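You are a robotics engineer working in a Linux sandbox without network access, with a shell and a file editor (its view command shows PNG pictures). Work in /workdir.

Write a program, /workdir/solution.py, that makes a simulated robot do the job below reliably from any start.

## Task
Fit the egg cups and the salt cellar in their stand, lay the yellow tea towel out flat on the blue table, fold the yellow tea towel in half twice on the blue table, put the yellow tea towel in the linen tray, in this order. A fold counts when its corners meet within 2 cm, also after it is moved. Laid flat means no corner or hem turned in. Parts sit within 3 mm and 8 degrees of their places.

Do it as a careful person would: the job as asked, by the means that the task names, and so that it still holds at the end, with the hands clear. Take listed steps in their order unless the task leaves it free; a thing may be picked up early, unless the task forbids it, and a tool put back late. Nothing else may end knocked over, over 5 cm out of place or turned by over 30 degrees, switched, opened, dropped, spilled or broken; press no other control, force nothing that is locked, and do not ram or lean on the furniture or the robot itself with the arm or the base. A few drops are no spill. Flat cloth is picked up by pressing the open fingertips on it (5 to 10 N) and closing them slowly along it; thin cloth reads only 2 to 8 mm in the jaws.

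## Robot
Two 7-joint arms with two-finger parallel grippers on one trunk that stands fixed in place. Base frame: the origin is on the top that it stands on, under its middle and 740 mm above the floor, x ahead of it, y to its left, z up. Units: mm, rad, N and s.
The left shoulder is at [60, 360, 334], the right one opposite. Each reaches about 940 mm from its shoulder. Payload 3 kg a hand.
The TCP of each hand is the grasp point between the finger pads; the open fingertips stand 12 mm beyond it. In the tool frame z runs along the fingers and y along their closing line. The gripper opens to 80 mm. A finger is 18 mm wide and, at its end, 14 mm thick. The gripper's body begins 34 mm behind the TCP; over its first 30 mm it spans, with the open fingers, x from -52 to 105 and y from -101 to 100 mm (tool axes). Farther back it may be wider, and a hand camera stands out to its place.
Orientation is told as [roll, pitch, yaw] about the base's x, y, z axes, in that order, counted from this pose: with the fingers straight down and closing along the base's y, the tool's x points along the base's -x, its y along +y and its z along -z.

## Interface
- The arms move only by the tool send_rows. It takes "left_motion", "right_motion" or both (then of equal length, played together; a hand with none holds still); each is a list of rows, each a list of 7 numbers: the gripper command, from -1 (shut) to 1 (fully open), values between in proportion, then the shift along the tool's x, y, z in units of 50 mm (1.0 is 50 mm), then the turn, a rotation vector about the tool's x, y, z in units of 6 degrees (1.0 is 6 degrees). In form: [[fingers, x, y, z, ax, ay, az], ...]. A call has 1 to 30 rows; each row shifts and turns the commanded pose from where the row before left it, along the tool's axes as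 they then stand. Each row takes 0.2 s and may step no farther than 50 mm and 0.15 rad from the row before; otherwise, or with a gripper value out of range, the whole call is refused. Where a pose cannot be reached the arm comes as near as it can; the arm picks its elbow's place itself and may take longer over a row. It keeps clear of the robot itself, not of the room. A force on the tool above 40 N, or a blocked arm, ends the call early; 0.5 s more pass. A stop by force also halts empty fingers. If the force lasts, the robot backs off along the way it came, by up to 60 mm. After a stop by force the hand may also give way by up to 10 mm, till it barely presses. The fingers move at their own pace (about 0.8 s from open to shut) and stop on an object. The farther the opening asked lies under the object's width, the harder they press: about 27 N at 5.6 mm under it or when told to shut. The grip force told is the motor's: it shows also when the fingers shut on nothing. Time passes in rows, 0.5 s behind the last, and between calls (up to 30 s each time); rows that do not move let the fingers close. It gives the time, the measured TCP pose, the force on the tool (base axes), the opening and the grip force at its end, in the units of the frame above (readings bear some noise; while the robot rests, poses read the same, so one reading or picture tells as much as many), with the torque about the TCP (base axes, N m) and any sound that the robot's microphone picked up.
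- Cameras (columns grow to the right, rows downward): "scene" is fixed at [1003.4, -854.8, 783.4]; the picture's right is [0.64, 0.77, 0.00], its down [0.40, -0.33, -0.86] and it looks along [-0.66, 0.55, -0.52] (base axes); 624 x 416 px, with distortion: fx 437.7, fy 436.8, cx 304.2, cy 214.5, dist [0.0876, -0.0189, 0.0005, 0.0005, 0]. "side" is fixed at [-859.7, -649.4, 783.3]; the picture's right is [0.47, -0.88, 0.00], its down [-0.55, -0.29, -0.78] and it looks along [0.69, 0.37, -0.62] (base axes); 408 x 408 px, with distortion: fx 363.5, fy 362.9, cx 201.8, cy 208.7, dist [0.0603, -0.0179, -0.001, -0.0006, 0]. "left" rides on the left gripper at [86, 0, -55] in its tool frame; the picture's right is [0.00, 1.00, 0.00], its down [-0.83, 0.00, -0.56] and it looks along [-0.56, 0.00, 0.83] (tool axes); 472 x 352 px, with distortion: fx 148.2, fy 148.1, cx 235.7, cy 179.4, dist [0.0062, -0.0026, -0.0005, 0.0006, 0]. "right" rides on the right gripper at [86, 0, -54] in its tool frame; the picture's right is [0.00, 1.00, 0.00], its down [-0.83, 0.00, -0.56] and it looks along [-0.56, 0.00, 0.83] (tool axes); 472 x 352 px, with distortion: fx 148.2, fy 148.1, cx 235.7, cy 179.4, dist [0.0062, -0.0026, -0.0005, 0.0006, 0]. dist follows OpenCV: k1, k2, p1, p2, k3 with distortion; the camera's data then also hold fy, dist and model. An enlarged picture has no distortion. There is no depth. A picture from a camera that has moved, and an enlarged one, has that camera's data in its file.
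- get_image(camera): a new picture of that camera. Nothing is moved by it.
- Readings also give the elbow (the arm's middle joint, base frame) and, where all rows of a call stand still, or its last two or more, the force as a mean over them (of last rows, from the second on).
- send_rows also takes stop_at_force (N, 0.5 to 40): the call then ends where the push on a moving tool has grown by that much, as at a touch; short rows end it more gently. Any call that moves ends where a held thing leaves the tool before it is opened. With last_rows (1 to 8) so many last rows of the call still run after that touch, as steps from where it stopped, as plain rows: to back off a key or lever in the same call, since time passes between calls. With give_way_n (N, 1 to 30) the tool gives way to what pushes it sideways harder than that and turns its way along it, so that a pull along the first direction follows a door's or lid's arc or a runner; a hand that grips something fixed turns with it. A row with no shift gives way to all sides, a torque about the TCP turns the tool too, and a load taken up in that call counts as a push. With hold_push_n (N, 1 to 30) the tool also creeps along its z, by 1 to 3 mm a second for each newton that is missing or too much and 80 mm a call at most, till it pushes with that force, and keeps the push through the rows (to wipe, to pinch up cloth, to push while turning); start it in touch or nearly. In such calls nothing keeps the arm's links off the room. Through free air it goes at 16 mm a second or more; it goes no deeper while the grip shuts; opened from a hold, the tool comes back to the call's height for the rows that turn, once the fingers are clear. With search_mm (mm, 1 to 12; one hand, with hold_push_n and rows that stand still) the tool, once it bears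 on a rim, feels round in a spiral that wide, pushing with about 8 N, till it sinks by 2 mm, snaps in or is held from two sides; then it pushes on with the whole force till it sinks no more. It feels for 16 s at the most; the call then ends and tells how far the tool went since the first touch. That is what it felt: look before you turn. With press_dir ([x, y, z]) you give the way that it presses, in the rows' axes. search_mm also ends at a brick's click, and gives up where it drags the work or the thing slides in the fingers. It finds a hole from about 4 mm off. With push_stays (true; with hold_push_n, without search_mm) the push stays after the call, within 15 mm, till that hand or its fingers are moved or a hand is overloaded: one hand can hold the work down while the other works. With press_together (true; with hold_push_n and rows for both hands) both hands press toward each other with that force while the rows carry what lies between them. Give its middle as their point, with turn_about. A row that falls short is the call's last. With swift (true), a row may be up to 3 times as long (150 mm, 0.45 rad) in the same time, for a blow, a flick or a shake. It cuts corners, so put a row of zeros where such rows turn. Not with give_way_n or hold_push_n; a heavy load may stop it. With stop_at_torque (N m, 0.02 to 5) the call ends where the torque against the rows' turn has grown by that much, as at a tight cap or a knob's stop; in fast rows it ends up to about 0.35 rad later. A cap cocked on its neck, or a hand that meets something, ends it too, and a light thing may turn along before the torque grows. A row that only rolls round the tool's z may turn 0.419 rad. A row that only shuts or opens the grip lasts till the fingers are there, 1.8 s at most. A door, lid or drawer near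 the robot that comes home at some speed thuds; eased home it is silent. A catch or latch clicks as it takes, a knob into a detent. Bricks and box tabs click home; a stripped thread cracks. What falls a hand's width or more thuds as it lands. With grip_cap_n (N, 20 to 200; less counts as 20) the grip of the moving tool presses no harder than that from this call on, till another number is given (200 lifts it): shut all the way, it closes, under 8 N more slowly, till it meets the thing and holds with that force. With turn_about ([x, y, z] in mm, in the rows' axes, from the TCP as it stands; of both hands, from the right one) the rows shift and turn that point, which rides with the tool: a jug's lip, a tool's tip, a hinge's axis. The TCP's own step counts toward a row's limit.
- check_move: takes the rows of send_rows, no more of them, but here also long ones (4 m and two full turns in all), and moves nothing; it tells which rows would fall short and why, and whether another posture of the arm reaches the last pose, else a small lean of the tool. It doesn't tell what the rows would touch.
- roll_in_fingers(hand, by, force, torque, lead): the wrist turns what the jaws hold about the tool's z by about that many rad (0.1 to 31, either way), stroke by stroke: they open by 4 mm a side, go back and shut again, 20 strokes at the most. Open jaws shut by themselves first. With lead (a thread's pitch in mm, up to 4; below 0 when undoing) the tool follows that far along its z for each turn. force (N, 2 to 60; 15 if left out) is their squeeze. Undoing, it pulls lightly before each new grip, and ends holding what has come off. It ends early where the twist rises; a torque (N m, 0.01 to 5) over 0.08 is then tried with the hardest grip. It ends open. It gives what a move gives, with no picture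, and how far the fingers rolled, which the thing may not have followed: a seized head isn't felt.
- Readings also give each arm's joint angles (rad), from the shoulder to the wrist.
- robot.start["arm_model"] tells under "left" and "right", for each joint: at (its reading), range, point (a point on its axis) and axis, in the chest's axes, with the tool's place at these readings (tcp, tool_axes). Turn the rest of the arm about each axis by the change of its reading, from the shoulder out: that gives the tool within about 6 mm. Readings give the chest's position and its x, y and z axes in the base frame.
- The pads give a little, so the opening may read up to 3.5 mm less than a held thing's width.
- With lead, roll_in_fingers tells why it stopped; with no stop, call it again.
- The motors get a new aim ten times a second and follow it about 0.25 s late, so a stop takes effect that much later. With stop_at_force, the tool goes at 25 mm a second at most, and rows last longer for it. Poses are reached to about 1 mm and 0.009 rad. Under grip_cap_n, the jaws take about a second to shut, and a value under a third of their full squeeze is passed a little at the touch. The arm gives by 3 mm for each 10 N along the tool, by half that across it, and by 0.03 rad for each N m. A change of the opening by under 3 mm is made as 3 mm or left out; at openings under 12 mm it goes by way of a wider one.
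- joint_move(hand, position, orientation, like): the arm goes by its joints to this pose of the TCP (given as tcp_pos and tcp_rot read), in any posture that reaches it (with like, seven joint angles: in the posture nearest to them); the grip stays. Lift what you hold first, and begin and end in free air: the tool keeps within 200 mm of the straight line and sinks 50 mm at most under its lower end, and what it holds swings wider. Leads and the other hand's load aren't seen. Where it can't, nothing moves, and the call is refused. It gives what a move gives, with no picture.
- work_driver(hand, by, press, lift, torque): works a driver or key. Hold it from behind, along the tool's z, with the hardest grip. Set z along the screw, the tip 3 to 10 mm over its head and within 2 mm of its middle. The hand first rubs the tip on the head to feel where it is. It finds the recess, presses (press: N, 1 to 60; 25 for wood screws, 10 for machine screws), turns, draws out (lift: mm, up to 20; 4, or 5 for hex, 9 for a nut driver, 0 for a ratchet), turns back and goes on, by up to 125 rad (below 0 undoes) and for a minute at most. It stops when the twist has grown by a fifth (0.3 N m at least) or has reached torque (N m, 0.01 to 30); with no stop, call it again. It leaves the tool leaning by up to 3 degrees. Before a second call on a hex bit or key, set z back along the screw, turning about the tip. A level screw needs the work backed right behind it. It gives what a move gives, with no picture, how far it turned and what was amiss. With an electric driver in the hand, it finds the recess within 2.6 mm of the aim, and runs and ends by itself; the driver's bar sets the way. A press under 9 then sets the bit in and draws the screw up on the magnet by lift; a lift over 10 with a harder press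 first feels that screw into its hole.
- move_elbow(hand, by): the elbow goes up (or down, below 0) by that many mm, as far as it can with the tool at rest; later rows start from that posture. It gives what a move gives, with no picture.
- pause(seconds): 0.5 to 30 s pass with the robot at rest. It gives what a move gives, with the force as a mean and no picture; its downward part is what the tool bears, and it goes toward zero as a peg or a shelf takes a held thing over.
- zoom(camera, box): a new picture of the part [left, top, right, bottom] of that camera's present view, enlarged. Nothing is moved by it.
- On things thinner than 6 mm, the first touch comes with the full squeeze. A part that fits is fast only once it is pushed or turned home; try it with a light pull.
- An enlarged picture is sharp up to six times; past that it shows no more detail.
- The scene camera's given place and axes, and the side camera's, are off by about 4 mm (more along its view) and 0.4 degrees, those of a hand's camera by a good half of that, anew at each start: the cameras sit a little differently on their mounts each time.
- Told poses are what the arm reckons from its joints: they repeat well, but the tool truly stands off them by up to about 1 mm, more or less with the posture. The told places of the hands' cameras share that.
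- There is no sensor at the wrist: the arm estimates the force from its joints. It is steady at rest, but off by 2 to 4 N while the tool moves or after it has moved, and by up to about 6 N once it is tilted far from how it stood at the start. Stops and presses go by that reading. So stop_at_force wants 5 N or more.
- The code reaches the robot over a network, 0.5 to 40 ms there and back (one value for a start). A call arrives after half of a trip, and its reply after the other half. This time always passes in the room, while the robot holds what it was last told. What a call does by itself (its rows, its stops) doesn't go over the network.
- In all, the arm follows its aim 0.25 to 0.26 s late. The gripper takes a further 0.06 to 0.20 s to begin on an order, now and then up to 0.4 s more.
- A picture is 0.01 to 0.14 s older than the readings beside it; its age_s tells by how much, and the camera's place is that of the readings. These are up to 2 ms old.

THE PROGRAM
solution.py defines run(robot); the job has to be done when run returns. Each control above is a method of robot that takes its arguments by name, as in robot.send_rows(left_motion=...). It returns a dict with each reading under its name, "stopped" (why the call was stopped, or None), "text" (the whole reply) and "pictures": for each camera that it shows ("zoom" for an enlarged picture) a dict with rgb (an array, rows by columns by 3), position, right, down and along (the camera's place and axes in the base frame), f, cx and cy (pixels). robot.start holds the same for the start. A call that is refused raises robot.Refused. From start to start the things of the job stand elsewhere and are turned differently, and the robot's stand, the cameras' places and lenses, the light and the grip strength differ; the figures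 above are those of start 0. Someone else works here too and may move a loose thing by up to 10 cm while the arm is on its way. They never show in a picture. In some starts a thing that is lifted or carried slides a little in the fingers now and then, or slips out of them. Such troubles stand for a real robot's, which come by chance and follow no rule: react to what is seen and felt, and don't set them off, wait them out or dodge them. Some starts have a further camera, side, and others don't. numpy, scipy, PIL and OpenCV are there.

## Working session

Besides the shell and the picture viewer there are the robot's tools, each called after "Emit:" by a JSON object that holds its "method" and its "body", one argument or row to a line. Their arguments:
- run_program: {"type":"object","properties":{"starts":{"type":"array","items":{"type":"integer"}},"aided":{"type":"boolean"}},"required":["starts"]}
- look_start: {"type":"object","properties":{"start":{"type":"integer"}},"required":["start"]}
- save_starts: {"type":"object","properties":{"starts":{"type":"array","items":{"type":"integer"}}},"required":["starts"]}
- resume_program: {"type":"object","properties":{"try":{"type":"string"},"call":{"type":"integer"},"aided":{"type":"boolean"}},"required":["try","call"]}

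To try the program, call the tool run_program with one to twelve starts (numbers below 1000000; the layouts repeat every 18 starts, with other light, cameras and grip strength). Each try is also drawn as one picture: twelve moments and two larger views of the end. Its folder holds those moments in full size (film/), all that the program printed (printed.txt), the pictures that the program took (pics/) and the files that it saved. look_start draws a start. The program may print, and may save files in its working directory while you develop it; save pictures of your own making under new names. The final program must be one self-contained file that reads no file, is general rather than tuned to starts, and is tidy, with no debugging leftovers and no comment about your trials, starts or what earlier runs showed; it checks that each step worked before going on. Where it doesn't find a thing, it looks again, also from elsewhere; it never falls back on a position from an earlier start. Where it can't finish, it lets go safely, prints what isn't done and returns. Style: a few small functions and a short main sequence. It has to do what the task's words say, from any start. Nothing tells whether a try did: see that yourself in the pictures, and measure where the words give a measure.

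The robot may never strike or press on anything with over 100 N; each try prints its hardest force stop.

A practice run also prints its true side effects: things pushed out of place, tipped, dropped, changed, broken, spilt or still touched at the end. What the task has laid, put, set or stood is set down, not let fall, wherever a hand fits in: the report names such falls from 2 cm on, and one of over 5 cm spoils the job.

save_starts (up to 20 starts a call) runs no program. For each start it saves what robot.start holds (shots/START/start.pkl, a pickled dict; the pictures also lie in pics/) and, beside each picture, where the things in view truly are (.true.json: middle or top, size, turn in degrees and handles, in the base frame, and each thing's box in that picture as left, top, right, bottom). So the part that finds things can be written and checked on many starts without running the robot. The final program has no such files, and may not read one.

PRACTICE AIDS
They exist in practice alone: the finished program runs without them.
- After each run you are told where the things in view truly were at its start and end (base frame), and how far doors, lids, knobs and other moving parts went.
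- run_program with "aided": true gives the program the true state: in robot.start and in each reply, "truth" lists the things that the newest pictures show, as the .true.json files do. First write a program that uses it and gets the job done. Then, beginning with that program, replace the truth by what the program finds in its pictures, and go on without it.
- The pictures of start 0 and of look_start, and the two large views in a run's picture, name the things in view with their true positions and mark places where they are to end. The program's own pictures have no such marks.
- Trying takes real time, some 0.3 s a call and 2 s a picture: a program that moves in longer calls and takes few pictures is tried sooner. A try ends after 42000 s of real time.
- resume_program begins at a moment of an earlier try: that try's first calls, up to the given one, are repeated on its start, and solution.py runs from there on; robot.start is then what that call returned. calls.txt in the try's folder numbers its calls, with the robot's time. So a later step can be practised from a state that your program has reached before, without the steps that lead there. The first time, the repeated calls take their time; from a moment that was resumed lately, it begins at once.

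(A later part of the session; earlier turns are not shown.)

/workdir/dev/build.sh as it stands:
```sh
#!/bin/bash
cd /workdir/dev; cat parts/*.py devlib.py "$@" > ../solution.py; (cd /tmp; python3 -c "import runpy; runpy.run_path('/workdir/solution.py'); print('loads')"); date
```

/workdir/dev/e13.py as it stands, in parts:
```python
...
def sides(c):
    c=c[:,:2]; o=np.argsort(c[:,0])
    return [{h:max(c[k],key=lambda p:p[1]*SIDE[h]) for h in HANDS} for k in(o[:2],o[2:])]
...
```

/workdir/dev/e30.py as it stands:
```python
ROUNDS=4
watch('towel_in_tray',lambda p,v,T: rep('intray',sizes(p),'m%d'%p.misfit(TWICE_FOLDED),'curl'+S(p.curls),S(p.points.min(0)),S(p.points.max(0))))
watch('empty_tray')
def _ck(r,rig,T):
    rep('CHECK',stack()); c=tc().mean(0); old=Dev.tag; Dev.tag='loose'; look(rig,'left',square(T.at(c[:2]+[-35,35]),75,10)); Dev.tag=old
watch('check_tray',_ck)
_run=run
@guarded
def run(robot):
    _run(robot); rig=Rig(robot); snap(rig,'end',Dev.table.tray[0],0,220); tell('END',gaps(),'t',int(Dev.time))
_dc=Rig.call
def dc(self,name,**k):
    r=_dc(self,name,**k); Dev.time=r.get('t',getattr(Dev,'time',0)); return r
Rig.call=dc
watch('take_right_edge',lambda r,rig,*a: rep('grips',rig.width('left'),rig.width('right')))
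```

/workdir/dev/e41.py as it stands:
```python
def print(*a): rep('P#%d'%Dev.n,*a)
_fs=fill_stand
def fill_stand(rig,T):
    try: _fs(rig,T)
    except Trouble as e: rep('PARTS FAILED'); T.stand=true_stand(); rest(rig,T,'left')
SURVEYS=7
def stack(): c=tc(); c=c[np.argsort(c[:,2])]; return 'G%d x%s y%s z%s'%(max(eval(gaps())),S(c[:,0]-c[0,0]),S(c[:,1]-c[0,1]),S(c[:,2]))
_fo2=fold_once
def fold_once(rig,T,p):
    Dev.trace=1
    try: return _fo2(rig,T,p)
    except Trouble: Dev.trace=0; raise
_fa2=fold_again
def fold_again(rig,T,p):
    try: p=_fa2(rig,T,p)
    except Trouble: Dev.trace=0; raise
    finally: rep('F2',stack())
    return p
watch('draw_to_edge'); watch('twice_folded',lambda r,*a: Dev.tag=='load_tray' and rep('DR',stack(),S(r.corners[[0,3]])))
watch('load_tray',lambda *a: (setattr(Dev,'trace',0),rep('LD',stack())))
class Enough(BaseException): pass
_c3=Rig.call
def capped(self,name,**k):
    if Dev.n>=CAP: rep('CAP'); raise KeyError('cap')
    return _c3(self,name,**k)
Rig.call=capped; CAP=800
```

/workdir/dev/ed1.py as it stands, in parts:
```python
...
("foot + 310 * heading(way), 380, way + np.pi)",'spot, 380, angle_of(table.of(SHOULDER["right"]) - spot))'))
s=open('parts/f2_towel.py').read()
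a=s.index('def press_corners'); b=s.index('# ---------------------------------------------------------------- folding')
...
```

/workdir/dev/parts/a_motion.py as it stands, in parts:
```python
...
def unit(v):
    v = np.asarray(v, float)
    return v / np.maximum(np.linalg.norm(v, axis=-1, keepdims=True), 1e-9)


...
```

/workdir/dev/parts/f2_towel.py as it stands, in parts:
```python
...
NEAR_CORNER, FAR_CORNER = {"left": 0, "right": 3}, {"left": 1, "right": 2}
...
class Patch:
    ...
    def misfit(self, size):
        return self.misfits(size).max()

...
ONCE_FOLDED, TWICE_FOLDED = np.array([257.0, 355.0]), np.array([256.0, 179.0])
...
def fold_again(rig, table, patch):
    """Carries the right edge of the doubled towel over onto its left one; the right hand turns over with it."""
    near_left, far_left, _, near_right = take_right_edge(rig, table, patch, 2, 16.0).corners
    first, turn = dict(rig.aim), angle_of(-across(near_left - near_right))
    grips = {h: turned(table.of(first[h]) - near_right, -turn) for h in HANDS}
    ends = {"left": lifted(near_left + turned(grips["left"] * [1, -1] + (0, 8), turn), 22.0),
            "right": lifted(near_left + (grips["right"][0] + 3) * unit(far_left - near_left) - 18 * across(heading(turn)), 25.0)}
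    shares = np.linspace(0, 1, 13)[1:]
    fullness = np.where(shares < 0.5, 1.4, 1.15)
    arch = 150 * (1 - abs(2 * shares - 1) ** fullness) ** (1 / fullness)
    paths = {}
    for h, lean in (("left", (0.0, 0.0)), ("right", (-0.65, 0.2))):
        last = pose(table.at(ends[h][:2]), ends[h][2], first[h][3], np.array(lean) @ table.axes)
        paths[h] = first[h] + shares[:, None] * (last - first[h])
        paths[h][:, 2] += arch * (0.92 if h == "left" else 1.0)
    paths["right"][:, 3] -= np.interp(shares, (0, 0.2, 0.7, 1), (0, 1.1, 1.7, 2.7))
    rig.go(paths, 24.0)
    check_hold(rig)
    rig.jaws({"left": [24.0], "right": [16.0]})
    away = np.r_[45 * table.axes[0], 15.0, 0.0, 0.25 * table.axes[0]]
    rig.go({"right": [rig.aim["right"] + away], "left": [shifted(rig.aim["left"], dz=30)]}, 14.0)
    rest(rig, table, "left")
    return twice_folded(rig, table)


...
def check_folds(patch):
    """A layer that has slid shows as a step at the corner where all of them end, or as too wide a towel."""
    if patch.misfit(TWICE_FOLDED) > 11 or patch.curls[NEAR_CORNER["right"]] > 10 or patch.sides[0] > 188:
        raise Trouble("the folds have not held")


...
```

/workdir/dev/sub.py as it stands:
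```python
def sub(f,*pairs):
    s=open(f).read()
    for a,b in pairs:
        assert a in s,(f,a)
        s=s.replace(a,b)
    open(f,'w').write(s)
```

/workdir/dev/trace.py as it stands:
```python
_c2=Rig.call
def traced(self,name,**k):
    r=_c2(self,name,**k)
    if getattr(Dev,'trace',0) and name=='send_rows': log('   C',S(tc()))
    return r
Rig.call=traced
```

View /workdir/dev/v.png

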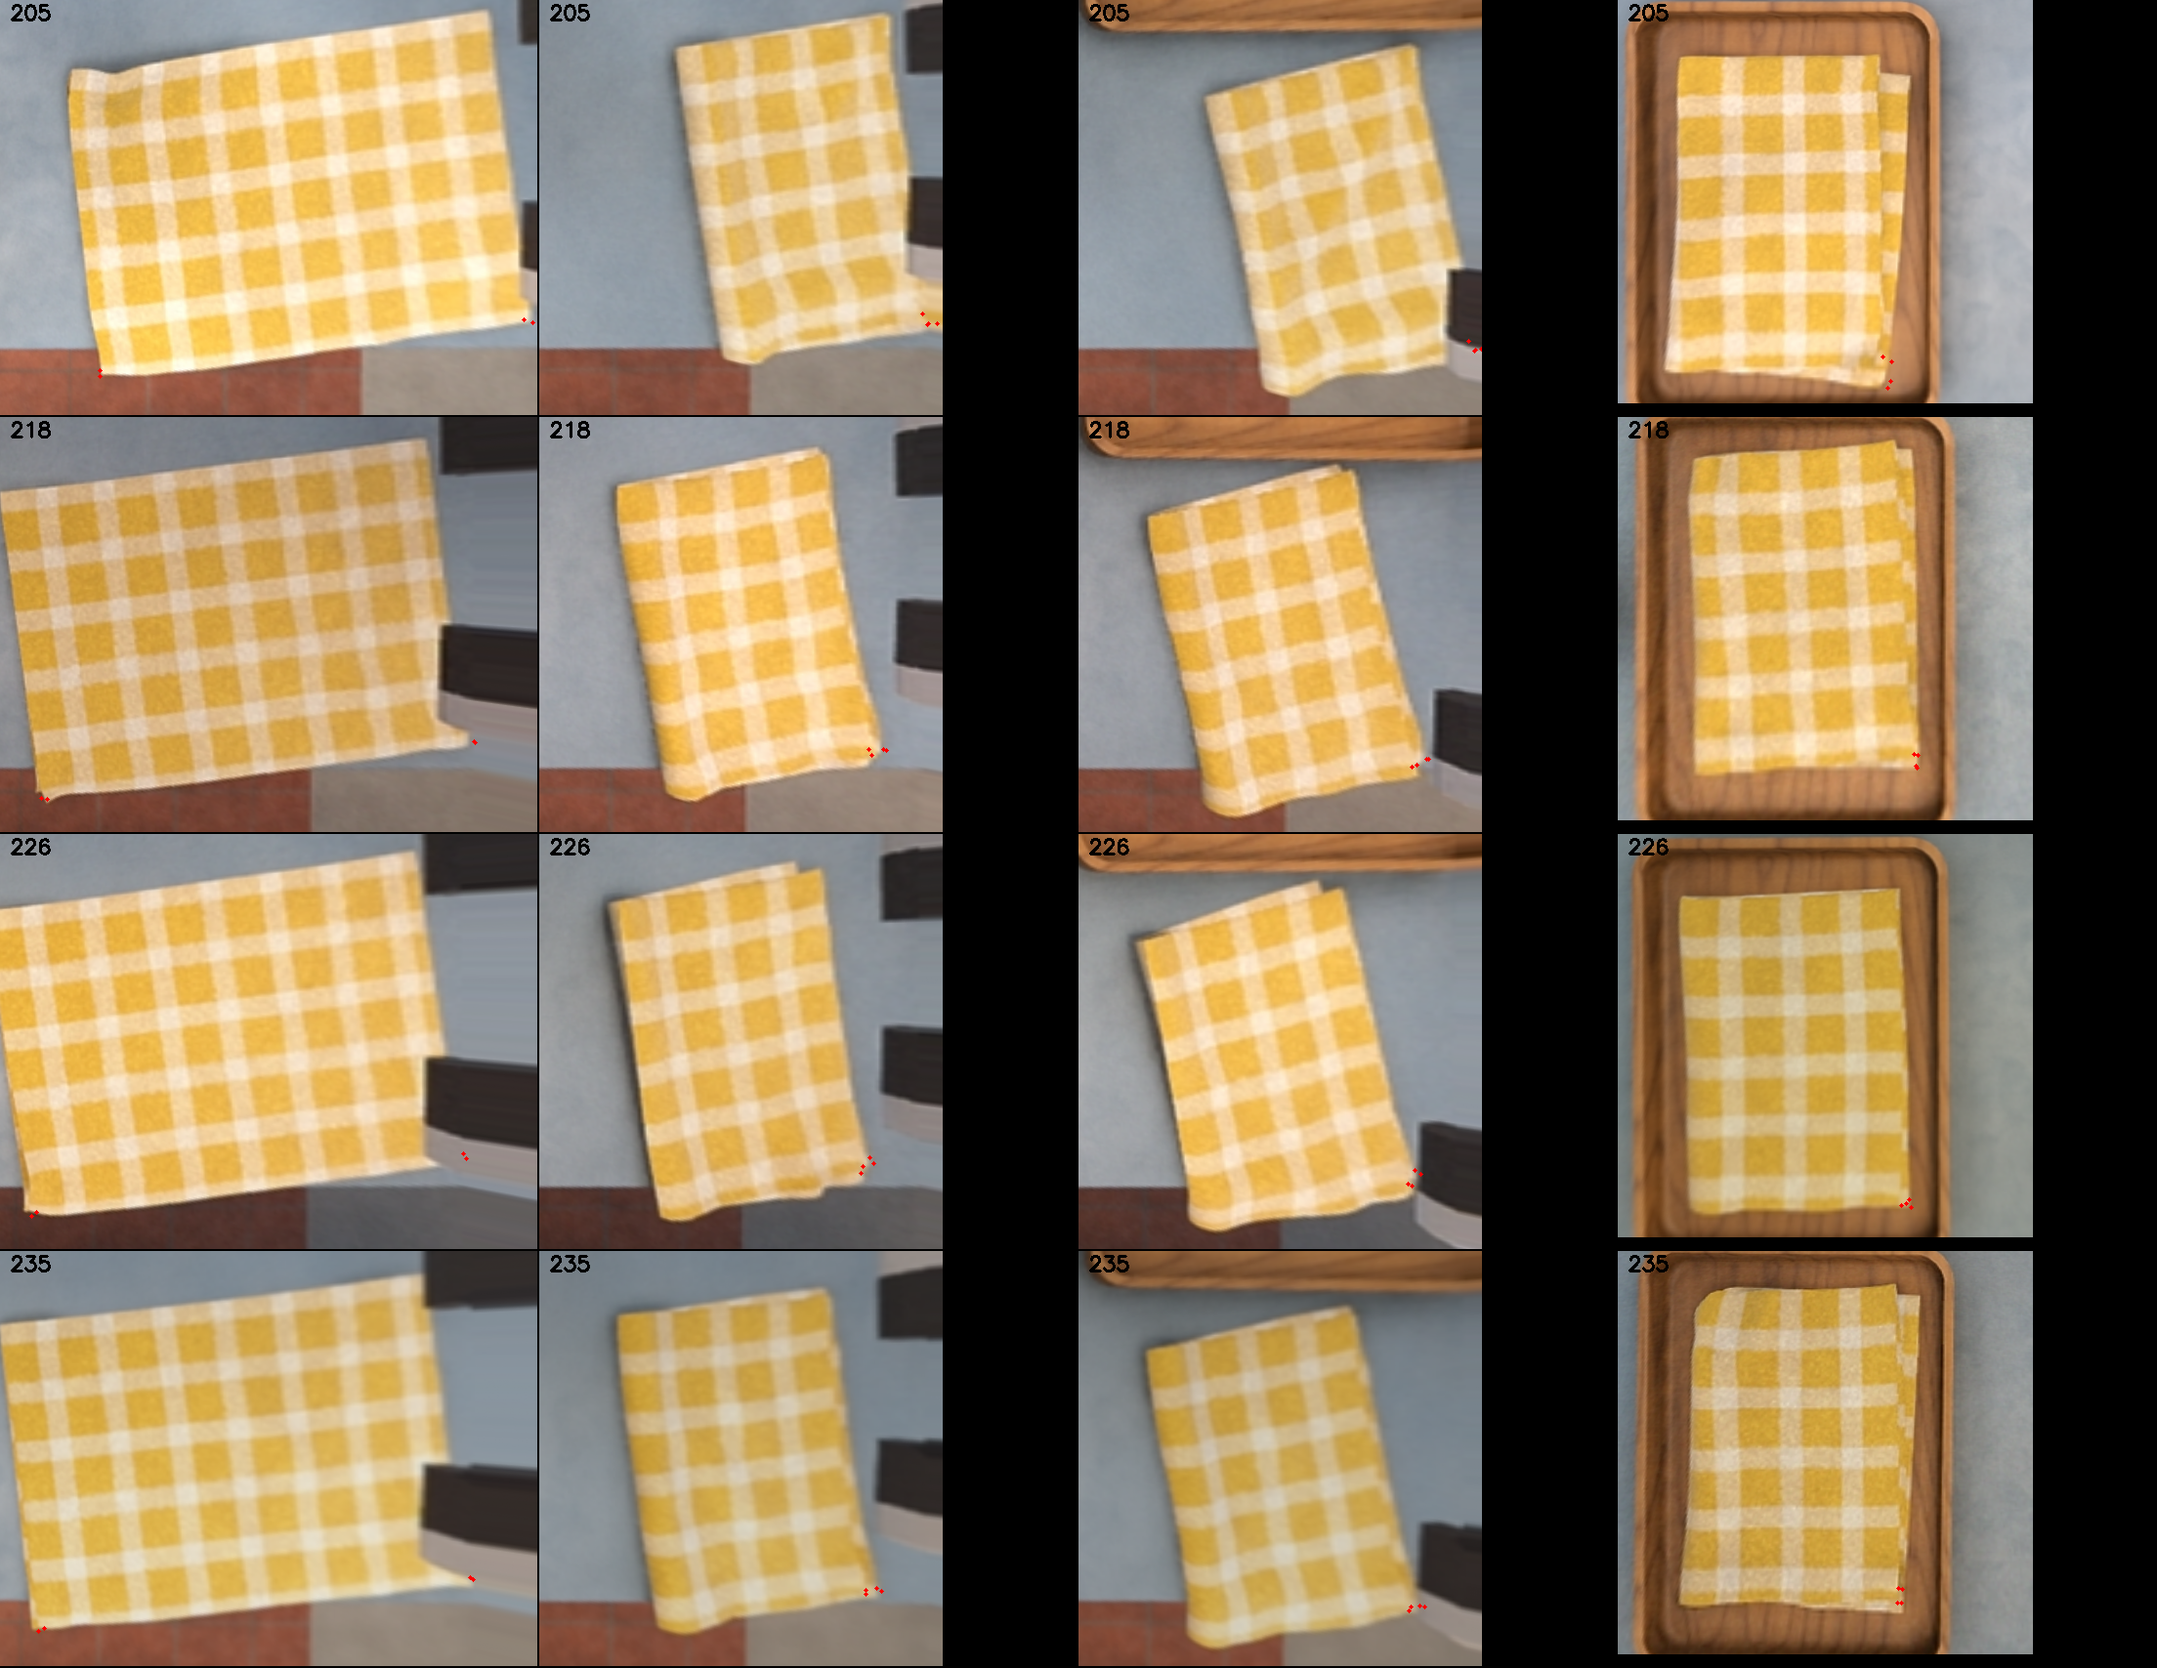

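```bash
cd /workdir/dev; python3 - <<'EOF'
from sub import sub
sub('parts/f2_towel.py',
('[1, -1] + (0, 8), turn)','[1, -1] + (0, 16), turn)'),
('(grips["right"][0] + 3) * unit(far_left - near_left) - 18 *','(grips["right"][0] + 3) * unit(far_left - near_left) - 13 *'),
('''    """A layer that has slid shows as a step at the corner where all of them end, or as too wide a towel."""
    if patch.misfit(TWICE_FOLDED) > 11 or patch.curls[NEAR_CORNER["right"]] > 10 or patch.sides[0] > 188:''',
'''    """A layer that has slid shows as a step at a corner of the open side, or as too wide a towel."""
    if patch.misfit(TWICE_FOLDED) > 9 or patch.curls[2:].max() > 10 or patch.sides[::2].max() > 187:'''))
EOF
grep -n "doubt" parts/*.py | cut -c1-170; ./build.sh cupdev.py clothdev.py m1.py; for s in 26 18 21; do timeout 180 python3 mock.py $s 2 2>&1 | tail -8 | cut -c1-200; done
```

```text
parts/e2_parts.py:90:    doubt: float
parts/e2_parts.py:151:CUP = Kind("an egg cup", cup_score, lying_cup_score, doubt=4.5, height=52.0, grip=45.0, opening=66.0,
parts/e2_parts.py:153:SALT = Kind("the salt cellar", salt_score, lying_salt_score, doubt=7.0, height=70.0, grip=62.0, opening=52.0,
parts/e2_parts.py:229:            in_hole = length(holes_of(self.stand, kind) - xy).min() < kind.doubt + 4
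parts/e3_fit.py:288:            doubtful = [part for part in setting.loose if part.kind is SALT and attempt]
parts/e3_fit.py:289:            if not any(pick_up_fallen(rig, table, setting, part) for part in setting.fallen + doubtful):
loads
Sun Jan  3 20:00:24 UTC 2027
ptak l2.5/25
tray #540 [103,309,-8]
t 676.7
CLOSE 40 fetch_towel 76 -10 0 10 [-282,-60,334] [-121,-76,394] [136,384,400] [36,47,164] [0.2 0.1 -0.1 1.7 0.0 1.3 -2.3] [-0.9 -1.2 1.7 2.0 1.3 1.3 -0.1]
CLOSE 41 fetch_towel 57 -20 0 10 [-282,-60,334] [-129,-75,337] [136,384,400] [29,45,102] [0.2 0.1 -0.1 1.7 0.0 1.3 -2.3] [-0.9 -1.3 1.8 2.0 1.4 1.3 -0.1]
CLOSE 42 fetch_towel 63 -17 0 10 [-282,-60,334] [-130,-70,287] [136,384,400] [29,45,45] [0.2 0.1 -0.1 1.7 0.0 1.3 -2.3] [-0.9 -1.3 1.9 2.0 1.5 1.2 -0.1]
CLOSE 43 fetch_towel 46 -36 0 10 [-282,-60,334] [-148,-79,288] [136,384,400] [6,45,53] [0.2 0.1 -0.1 1.7 0.0 1.3 -2.3] [-0.9 -1.4 1.8 2.0 1.5 1.3 -0.1]
CLOSE 44 fetch_towel 28 -28 0 10 [-282,-60,334] [-161,-88,335] [136,384,400] [-16,45,95] [0.2 0.1 -0.1 1.7 0.0 1.3 -2.3] [-0.9 -1.2 1.8 2.0 1.3 1.2 -0.0]
CLOSE 45  63 -29 0 10 [-280,-58,334] [-138,-105,390] [144,375,386] [13,23,154] [0.1 0.1 -0.0 1.8 0.0 1.2 -2.3] [-0.8 -1.1 1.7 2.1 1.3 1.3 -0.1]
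CLOSE 45  166 -12 10 13 [80,175,589] [103,-44,469] [170,347,343] [103,-44,227] [0.3 0.2 -0.2 1.8 0.0 1.1 -2.2] [-0.6 -1.1 1.4 2.3 1.2 1.4 -0.4]
t 701.0
CLOSE 43 fetch_towel 6 -25 0 10 [-216,-95,334] [-114,-106,330] [135,373,400] [30,33,102] [-0.1 0.1 0.1 1.8 -0.0 1.3 -2.4] [-1.0 -1.4 1.8 1.8 1.4 1.3 0.0]
CLOSE 44 fetch_towel 18 -28 0 10 [-216,-95,334] [-112,-102,285] [135,373,400] [30,33,45] [-0.1 0.1 0.1 1.8 -0.0 1.3 -2.4] [-1.0 -1.4 1.9 1.8 1.4 1.2 0.0]
CLOSE 45 fetch_towel 2 -23 0 10 [-216,-95,334] [-129,-110,289] [135,373,400] [7,33,53] [-0.1 0.1 0.1 1.8 -0.0 1.3 -2.4] [-1.0 -1.4 1.9 1.8 1.4 1.3 0.1]
CLOSE 46 fetch_towel -21 -24 0 10 [-216,-95,334] [-147,-118,320] [135,373,400] [-15,33,95] [-0.1 0.1 0.1 1.8 -0.0 1.3 -2.4] [-0.9 -1.4 1.7 1.7 1.5 1.4 0.1]
CLOSE 47  7 -42 0 10 [-220,-100,334] [-128,-131,368] [144,364,386] [15,11,154] [-0.1 0.1 0.1 1.8 -0.0 1.2 -2.4] [-0.8 -1.4 1.6 1.9 1.4 1.5 -0.0]
CLOSE 47  89 -56 0 10 [-214,-92,334] [-66,-162,421] [169,336,343] [105,-55,227] [-0.2 0.1 0.3 1.9 -0.0 1.1 -2.3] [-0.8 -1.5 1.4 2.2 1.4 1.7 -0.4]
CLOSE 47  177 -30 5 11 [-147,-2,636] [79,-130,507] [195,308,300] [194,-122,300] [-0.2 0.2 0.4 2.0 -0.1 1.0 -2.2] [-0.8 -1.5 1.2 2.3 1.2 1.8 -0.8]
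t 690.5
```

```bash
cd /workdir/dev; ./build.sh cupdev.py clothdev.py trace.py e41.py e30.py; cat cupdev.py | cut -c1-220
```

```text
loads
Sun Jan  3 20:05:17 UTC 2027
def truth_of(kind): return np.array([t['centre'] for t in Dev.truth['banded egg cup' if kind is CUP else 'blue salt cellar']])
def true_stand(): t=Dev.truth['egg cup stand'][0]; return np.array(t['centre'][:2]),np.radians(t['yaw'])
def perr(kind,xy): P=truth_of(kind)[:,:2]; return (nearest(P,xy)-xy)
def F1(a): return str(np.round(np.asarray(a,float),1).tolist()).replace(' ','')
def w_sp(st,rig,T,*a):
    rep('survey #%d t%d'%(Dev.n,rig.state['t']),st.whole,'stand',S(st.stand[0]-true_stand()[0]),'seated',len(st.seated),*['%s%d'%(('c' if p.kind is CUP else 's')+'L'*(p.lie is not None),length(perr(p.kind,p.xy))) for p i
watch('survey_parts',w_sp)
watch('look_closely',lambda r,rig,h,p,reach: log('close',F1(perr(p.kind,r)),F1(r-p.xy)))
watch('take_part',lambda r,rig,p,re: log('took',re.hand,'cost',int(re.cost),'w',rig.width(re.hand)))
watch('round_edge',lambda r,v,g,reach,z,rad,*a: log('edge',rad,F1(r-g),'true',F1(nearest(holes_of(true_stand(),CUP if rad>15 else SALT),r)-r if z==STAND_TOP else perr(CUP if rad>15 else SALT,r))))
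watch('refit_stand',lambda r,rig,h,st: log('refit',F1(st.stand[0]-true_stand()[0]),F1(np.degrees(wrap(st.stand[1]-true_stand()[1],0,np.pi/2)))))
def w_seat(r,rig,st,kind,re):
    P=truth_of(kind); k=np.argmin(length(P[:,:2]-re.low[:2])); rep('seat #%d'%Dev.n,re.hand[0],'p%.1f'%length(re.low[4:]),len(st.seated),'off %.0f z%d'%(length(holes_of(true_stand(),kind)-P[k,:2]).min(),P[k,2]))
watch('seat_part',w_seat)
watch('set_down',lambda r,rig,h,kind,low: rep('set_down #%d'%Dev.n,h[0],'p%.1f'%length(low[4:])))
watch('ease_stand',lambda r,rig,T,st: log("eased",T.eased))
_mp=move_part
def move_part(rig,T,st,part,moves):
    moves=sorted(moves,key=lambda m:m[0]); log('options',[(t.hand[0],round(length(t.low[4:]),1),round(length(p.low[4:]),1),int(min(t.cost,999)),int(min(p.cost,999)),d) for c,t,p,d in moves[:6]])
    r=_mp(rig,T,st,part,moves)
    if not r: rep('no move',S(T.of(part.xy)))
    return r
watch('move_part'); watch('pick_up_fallen')
_fl=Kind.fit_lying
def fit_lying(self,V,g):
    l,s=_fl(self,V,g); t=min(Dev.truth['banded egg cup' if self is CUP else 'blue salt cellar'],key=lambda t:length(t['centre']-l[:3]))
    rep('lie',self.name[-3:],S(Dev.table.of(l)),'%.2f'%s,'err',S(l[:3]-t['centre']),'h%d'%np.degrees(wrap(l[3]-np.radians(t['yaw']+90),0,np.pi)),'rise %d/%d'%(np.degrees(l[4]),90-t['tilt'])); return l,s
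Kind.fit_lying=fit_lying
watch('travel',lambda r,*a: r or log('NO WAY'))
def print(*a): rep('P#%d'%Dev.n,*a)
```

Emit:
{"method": "run_program", "body": {
  "starts": [234,253,251,236,247,237,239,240,242,243,246,250],
  "aided": true
}}

```text
start 234: the program ran to its end; ended at 1400 s after 804 calls; force stops 1, the hardest at 69 N; side effects: none; picture: runs/093_start234/film.png
truly, at the start (base frame, mm): egg cup stand middle [225.0, -326.0, 8.0], turned -30.0 degrees; banded egg cup middle [159.0, -10.0, 26.0], turned -59.0 degrees; banded egg cup middle [192.0, -157.0, 26.0], turned -21.0 degrees; banded egg cup middle [43.0, -106.0, 26.0], turned 57.0 degrees; banded egg cup middle [66.0, -198.0, 26.0], turned 20.0 degrees; blue salt cellar middle [386.0, -87.0, 35.0], turned 143.0 degrees; yellow tea towel middle [-385.0, -485.0, 20.0], its own corners [[-231.0, -452.0, 1.0], [-343.0, -502.0, 1.0], [-403.0, -473.0, 42.0], [-399.0, -640.0, 1.0]], 25% lying open; blue table top [290.0, 134.0, 0.0], turned -135.0 degrees; linen tray inside top [587.0, 361.0, 5.0], turned -141.0 degrees
truly, at the end (base frame, mm): egg cup stand middle [254.0, -327.0, 8.0], turned -25.0 degrees; banded egg cup middle [307.0, -308.0, 34.0], turned 1.0 degrees; banded egg cup middle [200.0, -347.0, 34.0], turned 54.0 degrees; banded egg cup middle [274.0, -380.0, 34.0], turned 118.0 degrees; banded egg cup middle [234.0, -275.0, 34.0], turned 6.0 degrees; blue salt cellar middle [254.0, -327.0, 43.0], turned 98.0 degrees; yellow tea towel middle [566.0, 10.0, 3.0], its own corners [[714.0, 18.0, 1.0], [710.0, 15.0, 9.0], [717.0, 12.0, 4.0], [713.0, 17.0, 3.0]], 26% lying open; blue table top [290.0, 134.0, 0.0], turned -135.0 degrees; linen tray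 inside top [362.0, 207.0, 5.0], turned -44.0 degrees; linen tray middle [362.0, 207.0, 15.0], turned 136.0 degrees

start 253: the program ran to its end; ended at 1547 s after 818 calls; force stops 1, the hardest at 45 N; side effects: none; picture: runs/093_start253/film.png
truly, at the start (base frame, mm): egg cup stand middle [152.0, -247.0, 8.0], turned 134.0 degrees; banded egg cup middle [134.0, -64.0, 26.0], turned 173.0 degrees; banded egg cup middle [257.0, -70.0, 26.0], turned 146.0 degrees; banded egg cup middle [-112.0, -57.0, 26.0], turned 88.0 degrees; banded egg cup middle [199.0, -130.0, 26.0], turned -33.0 degrees; blue salt cellar middle [321.0, -13.0, 35.0], turned 46.0 degrees; yellow tea towel middle [-373.0, -388.0, 23.0], its own corners [[-220.0, -369.0, 1.0], [-332.0, -409.0, 1.0], [-423.0, -331.0, 35.0], [-418.0, -529.0, 1.0]], 22% lying open; blue table top [290.0, 205.0, 0.0], turned -135.0 degrees; linen tray inside top [610.0, 409.0, 5.0], turned -145.0 degrees
truly, at the end (base frame, mm): egg cup stand middle [186.0, -230.0, 8.0], turned 140.0 degrees; banded egg cup middle [242.0, -224.0, 34.0], turned 123.0 degrees; banded egg cup middle [129.0, -236.0, 34.0], turned -109.0 degrees; banded egg cup middle [180.0, -174.0, 34.0], turned 54.0 degrees; banded egg cup middle [191.0, -287.0, 34.0], turned 67.0 degrees; blue salt cellar middle [185.0, -230.0, 43.0], turned 18.0 degrees; yellow tea towel middle [535.0, 98.0, 4.0], its own corners [[684.0, 95.0, 5.0], [680.0, 94.0, 1.0], [686.0, 97.0, 2.0], [685.0, 87.0, 4.0]], 26% lying open; blue table top [290.0, 205.0, 0.0], turned -135.0 degrees; linen tray inside top [774.0, 432.0, 5.0], turned -135.0 degrees; linen tray middle [774.0, 432.0, 15.0], turned 45.0 degrees

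start 251: the program ran to its end; ended at 809 s after 528 calls; force stops 0; side effects: none; picture: runs/093_start251/film.png
truly, at the start (base frame, mm): egg cup stand middle [476.0, -464.0, 8.0], turned -90.0 degrees; banded egg cup middle [506.0, -339.0, 26.0], turned -14.0 degrees; banded egg cup middle [367.0, -621.0, 26.0], turned 52.0 degrees; banded egg cup middle [314.0, -390.0, 26.0], turned -150.0 degrees; banded egg cup middle [307.0, -513.0, 26.0], turned 140.0 degrees; blue salt cellar middle [437.0, -288.0, 35.0], turned 122.0 degrees; yellow tea towel middle [177.0, -988.0, 21.0], its own corners [[272.0, -851.0, 1.0], [219.0, -975.0, 1.0], [109.0, -975.0, 14.0], [237.0, -988.0, 6.0]], 19% lying open; blue table top [210.0, -100.0, 0.0], turned -90.0 degrees; linen tray inside top [372.0, 280.0, 5.0], turned -65.0 degrees
truly, at the end (base frame, mm): egg cup stand middle [476.0, -464.0, 8.0], turned -90.0 degrees; banded egg cup middle [437.0, -424.0, 34.0], turned -30.0 degrees; banded egg cup middle [515.0, -504.0, 34.0], turned 82.0 degrees; banded egg cup middle [515.0, -424.0, 34.0], turned 134.0 degrees; banded egg cup middle [435.0, -504.0, 34.0], turned -9.0 degrees; blue salt cellar middle [476.0, -465.0, 43.0], turned 93.0 degrees; yellow tea towel middle [356.0, 282.0, 8.0], its own corners [[274.0, 155.0, 7.0], [282.0, 156.0, 9.0], [278.0, 163.0, 15.0], [272.0, 159.0, 6.0]], 27% lying open; blue table top [210.0, -100.0, 0.0], turned -90.0 degrees; linen tray inside top [363.0, 279.0, 5.0], turned -64.0 degrees; linen tray middle [363.0, 279.0, 15.0], turned 116.0 degrees

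start 236: the program ran to its end; ended at 610 s after 384 calls; force stops 0; side effects: none; picture: runs/093_start236/film.png
truly, at the start (base frame, mm): egg cup stand middle [474.0, -502.0, 8.0], turned 95.0 degrees; banded egg cup middle [326.0, -532.0, 26.0], turned 41.0 degrees; banded egg cup middle [531.0, -319.0, 26.0], turned 13.0 degrees; banded egg cup middle [199.0, -373.0, 26.0], turned -37.0 degrees; banded egg cup middle [390.0, -382.0, 26.0], turned -21.0 degrees; blue salt cellar middle [168.0, -447.0, 35.0], turned 1.0 degrees; yellow tea towel middle [144.0, -906.0, 22.0], its own corners [[250.0, -788.0, 1.0], [199.0, -888.0, 1.0], [-10.0, -908.0, 1.0], [239.0, -1020.0, 1.0]], 25% lying open; blue table top [210.0, -100.0, 0.0], turned -90.0 degrees; linen tray inside top [361.0, 365.0, 5.0], turned -89.0 degrees
truly, at the end (base frame, mm): egg cup stand middle [474.0, -501.0, 8.0], turned 94.0 degrees; banded egg cup middle [436.0, -543.0, 34.0], turned 26.0 degrees; banded egg cup middle [512.0, -458.0, 34.0], turned -18.0 degrees; banded egg cup middle [517.0, -537.0, 34.0], turned -22.0 degrees; banded egg cup middle [431.0, -466.0, 34.0], turned -21.0 degrees; blue salt cellar middle [474.0, -501.0, 43.0], turned -45.0 degrees; yellow tea towel middle [345.0, 371.0, 9.0], its own corners [[222.0, 290.0, 11.0], [217.0, 300.0, 6.0], [216.0, 290.0, 7.0], [221.0, 290.0, 9.0]], 26% lying open; blue table top [210.0, -100.0, 0.0], turned -90.0 degrees; linen tray inside top [354.0, 368.0, 5.0], turned -89.0 degrees; linen tray middle [354.0, 368.0, 15.0], turned 91.0 degrees

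start 247: the program ran to its end; ended at 1302 s after 809 calls; force stops 4, the hardest at 79 N; side effects: drying towel is still touched; picture: runs/093_start247/film.png
truly, at the start (base frame, mm): egg cup stand middle [510.0, -509.0, 8.0], turned -166.0 degrees; banded egg cup middle [175.0, -593.0, 26.0], turned 159.0 degrees; banded egg cup middle [462.0, -260.0, 26.0], turned 62.0 degrees; banded egg cup middle [235.0, -393.0, 26.0], turned 125.0 degrees; banded egg cup middle [363.0, -316.0, 26.0], turned 142.0 degrees; blue salt cellar middle [332.0, -459.0, 35.0], turned -106.0 degrees; yellow tea towel middle [178.0, -908.0, 21.0], its own corners [[311.0, -830.0, 1.0], [238.0, -905.0, 1.0], [114.0, -849.0, 3.0], [222.0, -1005.0, 12.0]], 21% lying open; blue table top [210.0, -100.0, 0.0], turned -90.0 degrees; linen tray inside top [366.0, 241.0, 5.0], turned -113.0 degrees; plastic plant pot middle [-85.0, -910.0, 60.0], turned -90.0 degrees; succulent middle [-85.0, -570.0, 53.0], turned 160.0 degrees; linen tray middle [366.0, 241.0, 15.0], turned 67.0 degrees
truly, at the end (base frame, mm): egg cup stand middle [510.0, -509.0, 8.0], turned -167.0 degrees; banded egg cup middle [559.0, -538.0, 34.0], turned 69.0 degrees; banded egg cup middle [480.0, -558.0, 34.0], turned 46.0 degrees; banded egg cup middle [540.0, -461.0, 34.0], turned -115.0 degrees; banded egg cup middle [462.0, -480.0, 34.0], turned -7.0 degrees; blue salt cellar middle [511.0, -510.0, 43.0], turned 74.0 degrees; yellow tea towel middle [462.0, 2.0, 4.0], its own corners [[570.0, 103.0, 11.0], [570.0, 105.0, 6.0], [565.0, 108.0, 4.0], [560.0, 97.0, 11.0]], 26% lying open; blue table top [210.0, -100.0, 0.0], turned -90.0 degrees; linen tray inside top [381.0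, 408.0, 5.0], turned -90.0 degrees; linen tray middle [381.0, 408.0, 15.0], turned 90.0 degrees

start 237: the program ran to its end; ended at 726 s after 424 calls; force stops 0; side effects: none; picture: runs/093_start237/film.png
truly, at the start (base frame, mm): egg cup stand middle [196.0, -264.0, 8.0], turned -122.0 degrees; banded egg cup middle [80.0, -86.0, 26.0], turned -86.0 degrees; banded egg cup middle [395.0, -122.0, 26.0], turned -156.0 degrees; banded egg cup middle [12.0, -182.0, 26.0], turned -101.0 degrees; banded egg cup middle [59.0, 126.0, 26.0], turned -52.0 degrees; blue salt cellar middle [435.0, -20.0, 35.0], turned 14.0 degrees; yellow tea towel middle [-367.0, -291.0, 21.0], its own corners [[-206.0, -278.0, 1.0], [-303.0, -321.0, 1.0], [-397.0, -253.0, 31.0], [-420.0, -398.0, 1.0]], 22% lying open; blue table top [290.0, 205.0, 0.0], turned -135.0 degrees; linen tray inside top [590.0, 429.0, 5.0], turned -141.0 degrees
truly, at the end (base frame, mm): egg cup stand middle [225.0, -235.0, 8.0], turned -122.0 degrees; banded egg cup middle [238.0, -290.0, 34.0], turned -41.0 degrees; banded egg cup middle [170.0, -247.0, 34.0], turned -82.0 degrees; banded egg cup middle [213.0, -181.0, 34.0], turned -56.0 degrees; banded egg cup middle [281.0, -222.0, 34.0], turned 36.0 degrees; blue salt cellar middle [226.0, -235.0, 43.0], turned -62.0 degrees; yellow tea towel middle [590.0, 438.0, 8.0], its own corners [[453.0, 481.0, 15.0], [450.0, 488.0, 6.0], [444.0, 484.0, 10.0], [448.0, 478.0, 11.0]], 26% lying open; blue table top [290.0, 205.0, 0.0], turned -135.0 degrees; linen tray inside top [593.0, 434.0, 5.0], turned -141.0 degrees; linen tray middle [593.0, 434.0, 15.0], turned 39.0 degrees

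start 239: the program ran to its end; ended at 1107 s after 627 calls; force stops 0; side effects: none; picture: runs/093_start239/film.png
truly, at the start (base frame, mm): egg cup stand middle [236.0, -296.0, 8.0], turned -54.0 degrees; banded egg cup middle [-79.0, -190.0, 26.0], turned 78.0 degrees; banded egg cup middle [120.0, -208.0, 26.0], turned -65.0 degrees; banded egg cup middle [291.0, -156.0, 26.0], turned 69.0 degrees; banded egg cup middle [9.0, -153.0, 26.0], turned 153.0 degrees; blue salt cellar middle [151.0, 100.0, 35.0], turned -172.0 degrees; yellow tea towel middle [-337.0, -369.0, 19.0], its own corners [[-174.0, -391.0, 1.0], [-298.0, -404.0, 1.0], [-361.0, -320.0, 13.0], [-448.0, -516.0, 1.0]], 27% lying open; blue table top [290.0, 134.0, 0.0], turned -135.0 degrees; linen tray inside top [637.0, 301.0, 5.0], turned -150.0 degrees
truly, at the end (base frame, mm): egg cup stand middle [255.0, -288.0, 8.0], turned -54.0 degrees; banded egg cup middle [312.0, -297.0, 34.0], turned 78.0 degrees; banded egg cup middle [246.0, -345.0, 34.0], turned -141.0 degrees; banded egg cup middle [199.0, -280.0, 34.0], turned 143.0 degrees; banded egg cup middle [265.0, -233.0, 34.0], turned -164.0 degrees; blue salt cellar middle [256.0, -289.0, 43.0], turned -172.0 degrees; yellow tea towel middle [637.0, 307.0, 9.0], its own corners [[510.0, 375.0, 17.0], [509.0, 383.0, 19.0], [505.0, 387.0, 6.0], [514.0, 376.0, 17.0]], 27% lying open; blue table top [290.0, 134.0, 0.0], turned -135.0 degrees; linen tray inside top [628.0, 317.0, 5.0], turned -150.0 degrees; linen tray middle [628.0, 317.0, 15.0], turned 30.0 degrees

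start 240: the program ran to its end; ended at 683 s after 393 calls; force stops 8, the hardest at 54 N; side effects: none; picture: runs/093_start240/film.png
truly, at the start (base frame, mm): egg cup stand middle [473.0, -443.0, 8.0], turned -95.0 degrees; banded egg cup middle [390.0, -297.0, 26.0], turned 51.0 degrees; banded egg cup middle [322.0, -505.0, 26.0], turned -175.0 degrees; banded egg cup middle [446.0, -578.0, 26.0], turned 89.0 degrees; banded egg cup middle [167.0, -597.0, 26.0], turned -41.0 degrees; blue salt cellar middle [492.0, -142.0, 35.0], turned -86.0 degrees; yellow tea towel middle [169.0, -1029.0, 22.0], its own corners [[261.0, -906.0, 1.0], [230.0, -1006.0, 1.0], [123.0, -1018.0, 36.0], [277.0, -1143.0, 8.0]], 22% lying open; blue table top [210.0, -100.0, 0.0], turned -90.0 degrees; linen tray inside top [351.0, 340.0, 5.0], turned -83.0 degrees
truly, at the end (base frame, mm): egg cup stand middle [470.0, -445.0, 8.0], turned -96.0 degrees; banded egg cup middle [426.0, -480.0, 34.0], turned -39.0 degrees; banded egg cup middle [434.0, -401.0, 34.0], turned 65.0 degrees; banded egg cup middle [536.0, -544.0, 19.0], turned 122.0 degrees; banded egg cup middle [514.0, -409.0, 34.0], turned -56.0 degrees; blue salt cellar middle [469.0, -445.0, 43.0], turned -41.0 degrees; yellow tea towel middle [169.0, -1029.0, 22.0], its own corners [[261.0, -906.0, 1.0], [230.0, -1006.0, 1.0], [123.0, -1018.0, 36.0], [277.0, -1143.0, 8.0]], 22% lying open; blue table top [210.0, -100.0, 0.0], turned -90.0 degrees; linen tray inside top [351.0, 340.0, 5.0], turned -83.0 degrees; linen tray middle [351.0, 340.0, 15.0], turned 97.0 degrees

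start 242: the program ran to its end; ended at 1317 s after 807 calls; force stops 5, the hardest at 57 N; side effects: drying towel is still touched; picture: runs/093_start242/film.png
truly, at the start (base frame, mm): egg cup stand middle [482.0, -436.0, 8.0], turned 75.0 degrees; banded egg cup middle [526.0, -179.0, 26.0], turned 100.0 degrees; banded egg cup middle [346.0, -361.0, 26.0], turned -164.0 degrees; banded egg cup middle [333.0, -668.0, 26.0], turned 168.0 degrees; banded egg cup middle [363.0, -568.0, 26.0], turned 129.0 degrees; blue salt cellar middle [338.0, -466.0, 35.0], turned -83.0 degrees; yellow tea towel middle [156.0, -1018.0, 21.0], its own corners [[251.0, -902.0, 1.0], [241.0, -955.0, 18.0], [71.0, -1005.0, 70.0], [206.0, -1077.0, 4.0]], 23% lying open; blue table top [210.0, -100.0, 0.0], turned -90.0 degrees; linen tray inside top [315.0, 203.0, 5.0], turned -98.0 degrees
truly, at the end (base frame, mm): egg cup stand middle [483.0, -436.0, 8.0], turned 75.0 degrees; banded egg cup middle [511.0, -485.0, 34.0], turned 70.0 degrees; banded egg cup middle [434.0, -463.0, 34.0], turned 47.0 degrees; banded egg cup middle [531.0, -406.0, 34.0], turned -147.0 degrees; banded egg cup middle [454.0, -386.0, 34.0], turned 129.0 degrees; blue salt cellar middle [483.0, -435.0, 43.0], turned 51.0 degrees; yellow tea towel middle [332.0, -1.0, 7.0], its own corners [[518.0, 114.0, 1.0], [268.0, 295.0, 62.0], [513.0, -130.0, 7.0], [229.0, -273.0, 2.0]], 57% lying open; blue table top [210.0, -100.0, 0.0], turned -90.0 degrees; linen tray inside top [380.0, 406.0, 5.0], turned -89.0 degrees; linen tray middle [380.0, 406.0, 15.0], turned 91.0 degrees

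start 243: the program ran to its end; ended at 847 s after 495 calls; force stops 0; side effects: none; picture: runs/093_start243/film.png
truly, at the start (base frame, mm): egg cup stand middle [226.0, -262.0, 8.0], turned 65.0 degrees; banded egg cup middle [-103.0, -71.0, 26.0], turned -86.0 degrees; banded egg cup middle [-5.0, -174.0, 26.0], turned -15.0 degrees; banded egg cup middle [138.0, -152.0, 26.0], turned 92.0 degrees; banded egg cup middle [101.0, 13.0, 26.0], turned 77.0 degrees; blue salt cellar middle [296.0, -56.0, 35.0], turned -157.0 degrees; yellow tea towel middle [-413.0, -345.0, 20.0], its own corners [[-268.0, -322.0, 1.0], [-377.0, -367.0, 2.0], [-463.0, -297.0, 53.0], [-428.0, -497.0, 1.0]], 23% lying open; blue table top [290.0, 205.0, 0.0], turned -135.0 degrees; linen tray inside top [723.0, 412.0, 5.0], turned -130.0 degrees
truly, at the end (base frame, mm): egg cup stand middle [250.0, -250.0, 8.0], turned 65.0 degrees; banded egg cup middle [304.0, -231.0, 34.0], turned -10.0 degrees; banded egg cup middle [270.0, -302.0, 34.0], turned -74.0 degrees; banded egg cup middle [198.0, -269.0, 34.0], turned 152.0 degrees; banded egg cup middle [232.0, -197.0, 34.0], turned 17.0 degrees; blue salt cellar middle [251.0, -250.0, 43.0], turned -112.0 degrees; yellow tea towel middle [704.0, 422.0, 9.0], its own corners [[557.0, 440.0, 6.0], [557.0, 443.0, 15.0], [556.0, 440.0, 13.0], [558.0, 437.0, 11.0]], 26% lying open; blue table top [290.0, 205.0, 0.0], turned -135.0 degrees; linen tray inside top [713.0, 426.0, 5.0], turned -130.0 degrees; linen tray middle [713.0, 426.0, 15.0], turned 50.0 degrees

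start 246: the program ran to its end; ended at 813 s after 461 calls; force stops 0; side effects: none; picture: runs/093_start246/film.png
truly, at the start (base frame, mm): egg cup stand middle [220.0, -279.0, 8.0], turned 60.0 degrees; banded egg cup middle [34.0, -93.0, 26.0], turned 39.0 degrees; banded egg cup middle [209.0, -93.0, 26.0], turned -24.0 degrees; banded egg cup middle [92.0, -166.0, 26.0], turned 179.0 degrees; banded egg cup middle [84.0, 71.0, 26.0], turned 58.0 degrees; blue salt cellar middle [267.0, -131.0, 35.0], turned 145.0 degrees; yellow tea towel middle [-384.0, -439.0, 23.0], its own corners [[-229.0, -394.0, 1.0], [-332.0, -426.0, 1.0], [-415.0, -410.0, 33.0], [-363.0, -575.0, 1.0]], 21% lying open; blue table top [290.0, 205.0, 0.0], turned -135.0 degrees; linen tray inside top [583.0, 343.0, 5.0], turned -126.0 degrees; linen tray middle [583.0, 343.0, 15.0], turned 54.0 degrees
truly, at the end (base frame, mm): egg cup stand middle [238.0, -260.0, 8.0], turned 54.0 degrees; banded egg cup middle [229.0, -204.0, 34.0], turned 173.0 degrees; banded egg cup middle [182.0, -269.0, 34.0], turned 80.0 degrees; banded egg cup middle [247.0, -317.0, 34.0], turned 178.0 degrees; banded egg cup middle [294.0, -252.0, 34.0], turned 117.0 degrees; blue salt cellar middle [238.0, -260.0, 43.0], turned 175.0 degrees; yellow tea towel middle [590.0, 352.0, 8.0], its own corners [[442.0, 358.0, 6.0], [447.0, 365.0, 13.0], [440.0, 356.0, 14.0], [443.0, 355.0, 7.0]], 26% lying open; blue table top [290.0, 205.0, 0.0], turned -135.0 degrees; linen tray inside top [586.0, 353.0, 5.0], turned -127.0 degrees; linen tray middle [586.0, 353.0, 15.0], turned 53.0 degrees

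start 250: the program ran to its end; ended at 1055 s after 494 calls; force stops 1, the hardest at 51 N; side effects: none; picture: runs/093_start250/film.png
truly, at the start (base frame, mm): egg cup stand middle [461.0, -503.0, 8.0], turned 31.0 degrees; banded egg cup middle [311.0, -471.0, 26.0], turned 83.0 degrees; banded egg cup middle [411.0, -274.0, 26.0], turned 111.0 degrees; banded egg cup middle [423.0, -354.0, 26.0], turned 3.0 degrees; banded egg cup middle [283.0, -612.0, 26.0], turned -121.0 degrees; blue salt cellar middle [233.0, -483.0, 35.0], turned 138.0 degrees; yellow tea towel middle [137.0, -923.0, 20.0], its own corners [[226.0, -788.0, 1.0], [184.0, -901.0, 1.0], [105.0, -944.0, 56.0], [217.0, -1034.0, 1.0]], 24% lying open; blue table top [210.0, -100.0, 0.0], turned -90.0 degrees; linen tray inside top [308.0, 264.0, 5.0], turned -93.0 degrees; plastic plant pot middle [-85.0, -910.0, 60.0], turned -90.0 degrees; succulent middle [-85.0, -570.0, 53.0], turned 160.0 degrees
truly, at the end (base frame, mm): egg cup stand middle [461.0, -503.0, 8.0], turned 31.0 degrees; banded egg cup middle [334.0, -444.0, 19.0], turned 116.0 degrees; banded egg cup middle [447.0, -558.0, 34.0], turned 172.0 degrees; banded egg cup middle [406.0, -489.0, 34.0], turned -178.0 degrees; banded egg cup middle [475.0, -447.0, 34.0], turned 135.0 degrees; blue salt cellar middle [461.0, -503.0, 43.0], turned 125.0 degrees; yellow tea towel middle [302.0, 276.0, 9.0], its own corners [[178.0, 203.0, 11.0], [167.0, 211.0, 6.0], [167.0, 203.0, 7.0], [174.0, 199.0, 9.0]], 26% lying open; blue table top [210.0, -100.0, 0.0], turned -90.0 degrees; linen tray inside top [304.0, 271.0, 5.0], turned -92.0 degrees; linen tray middle [304.0, 271.0, 15.0], turned 88.0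 degrees
```

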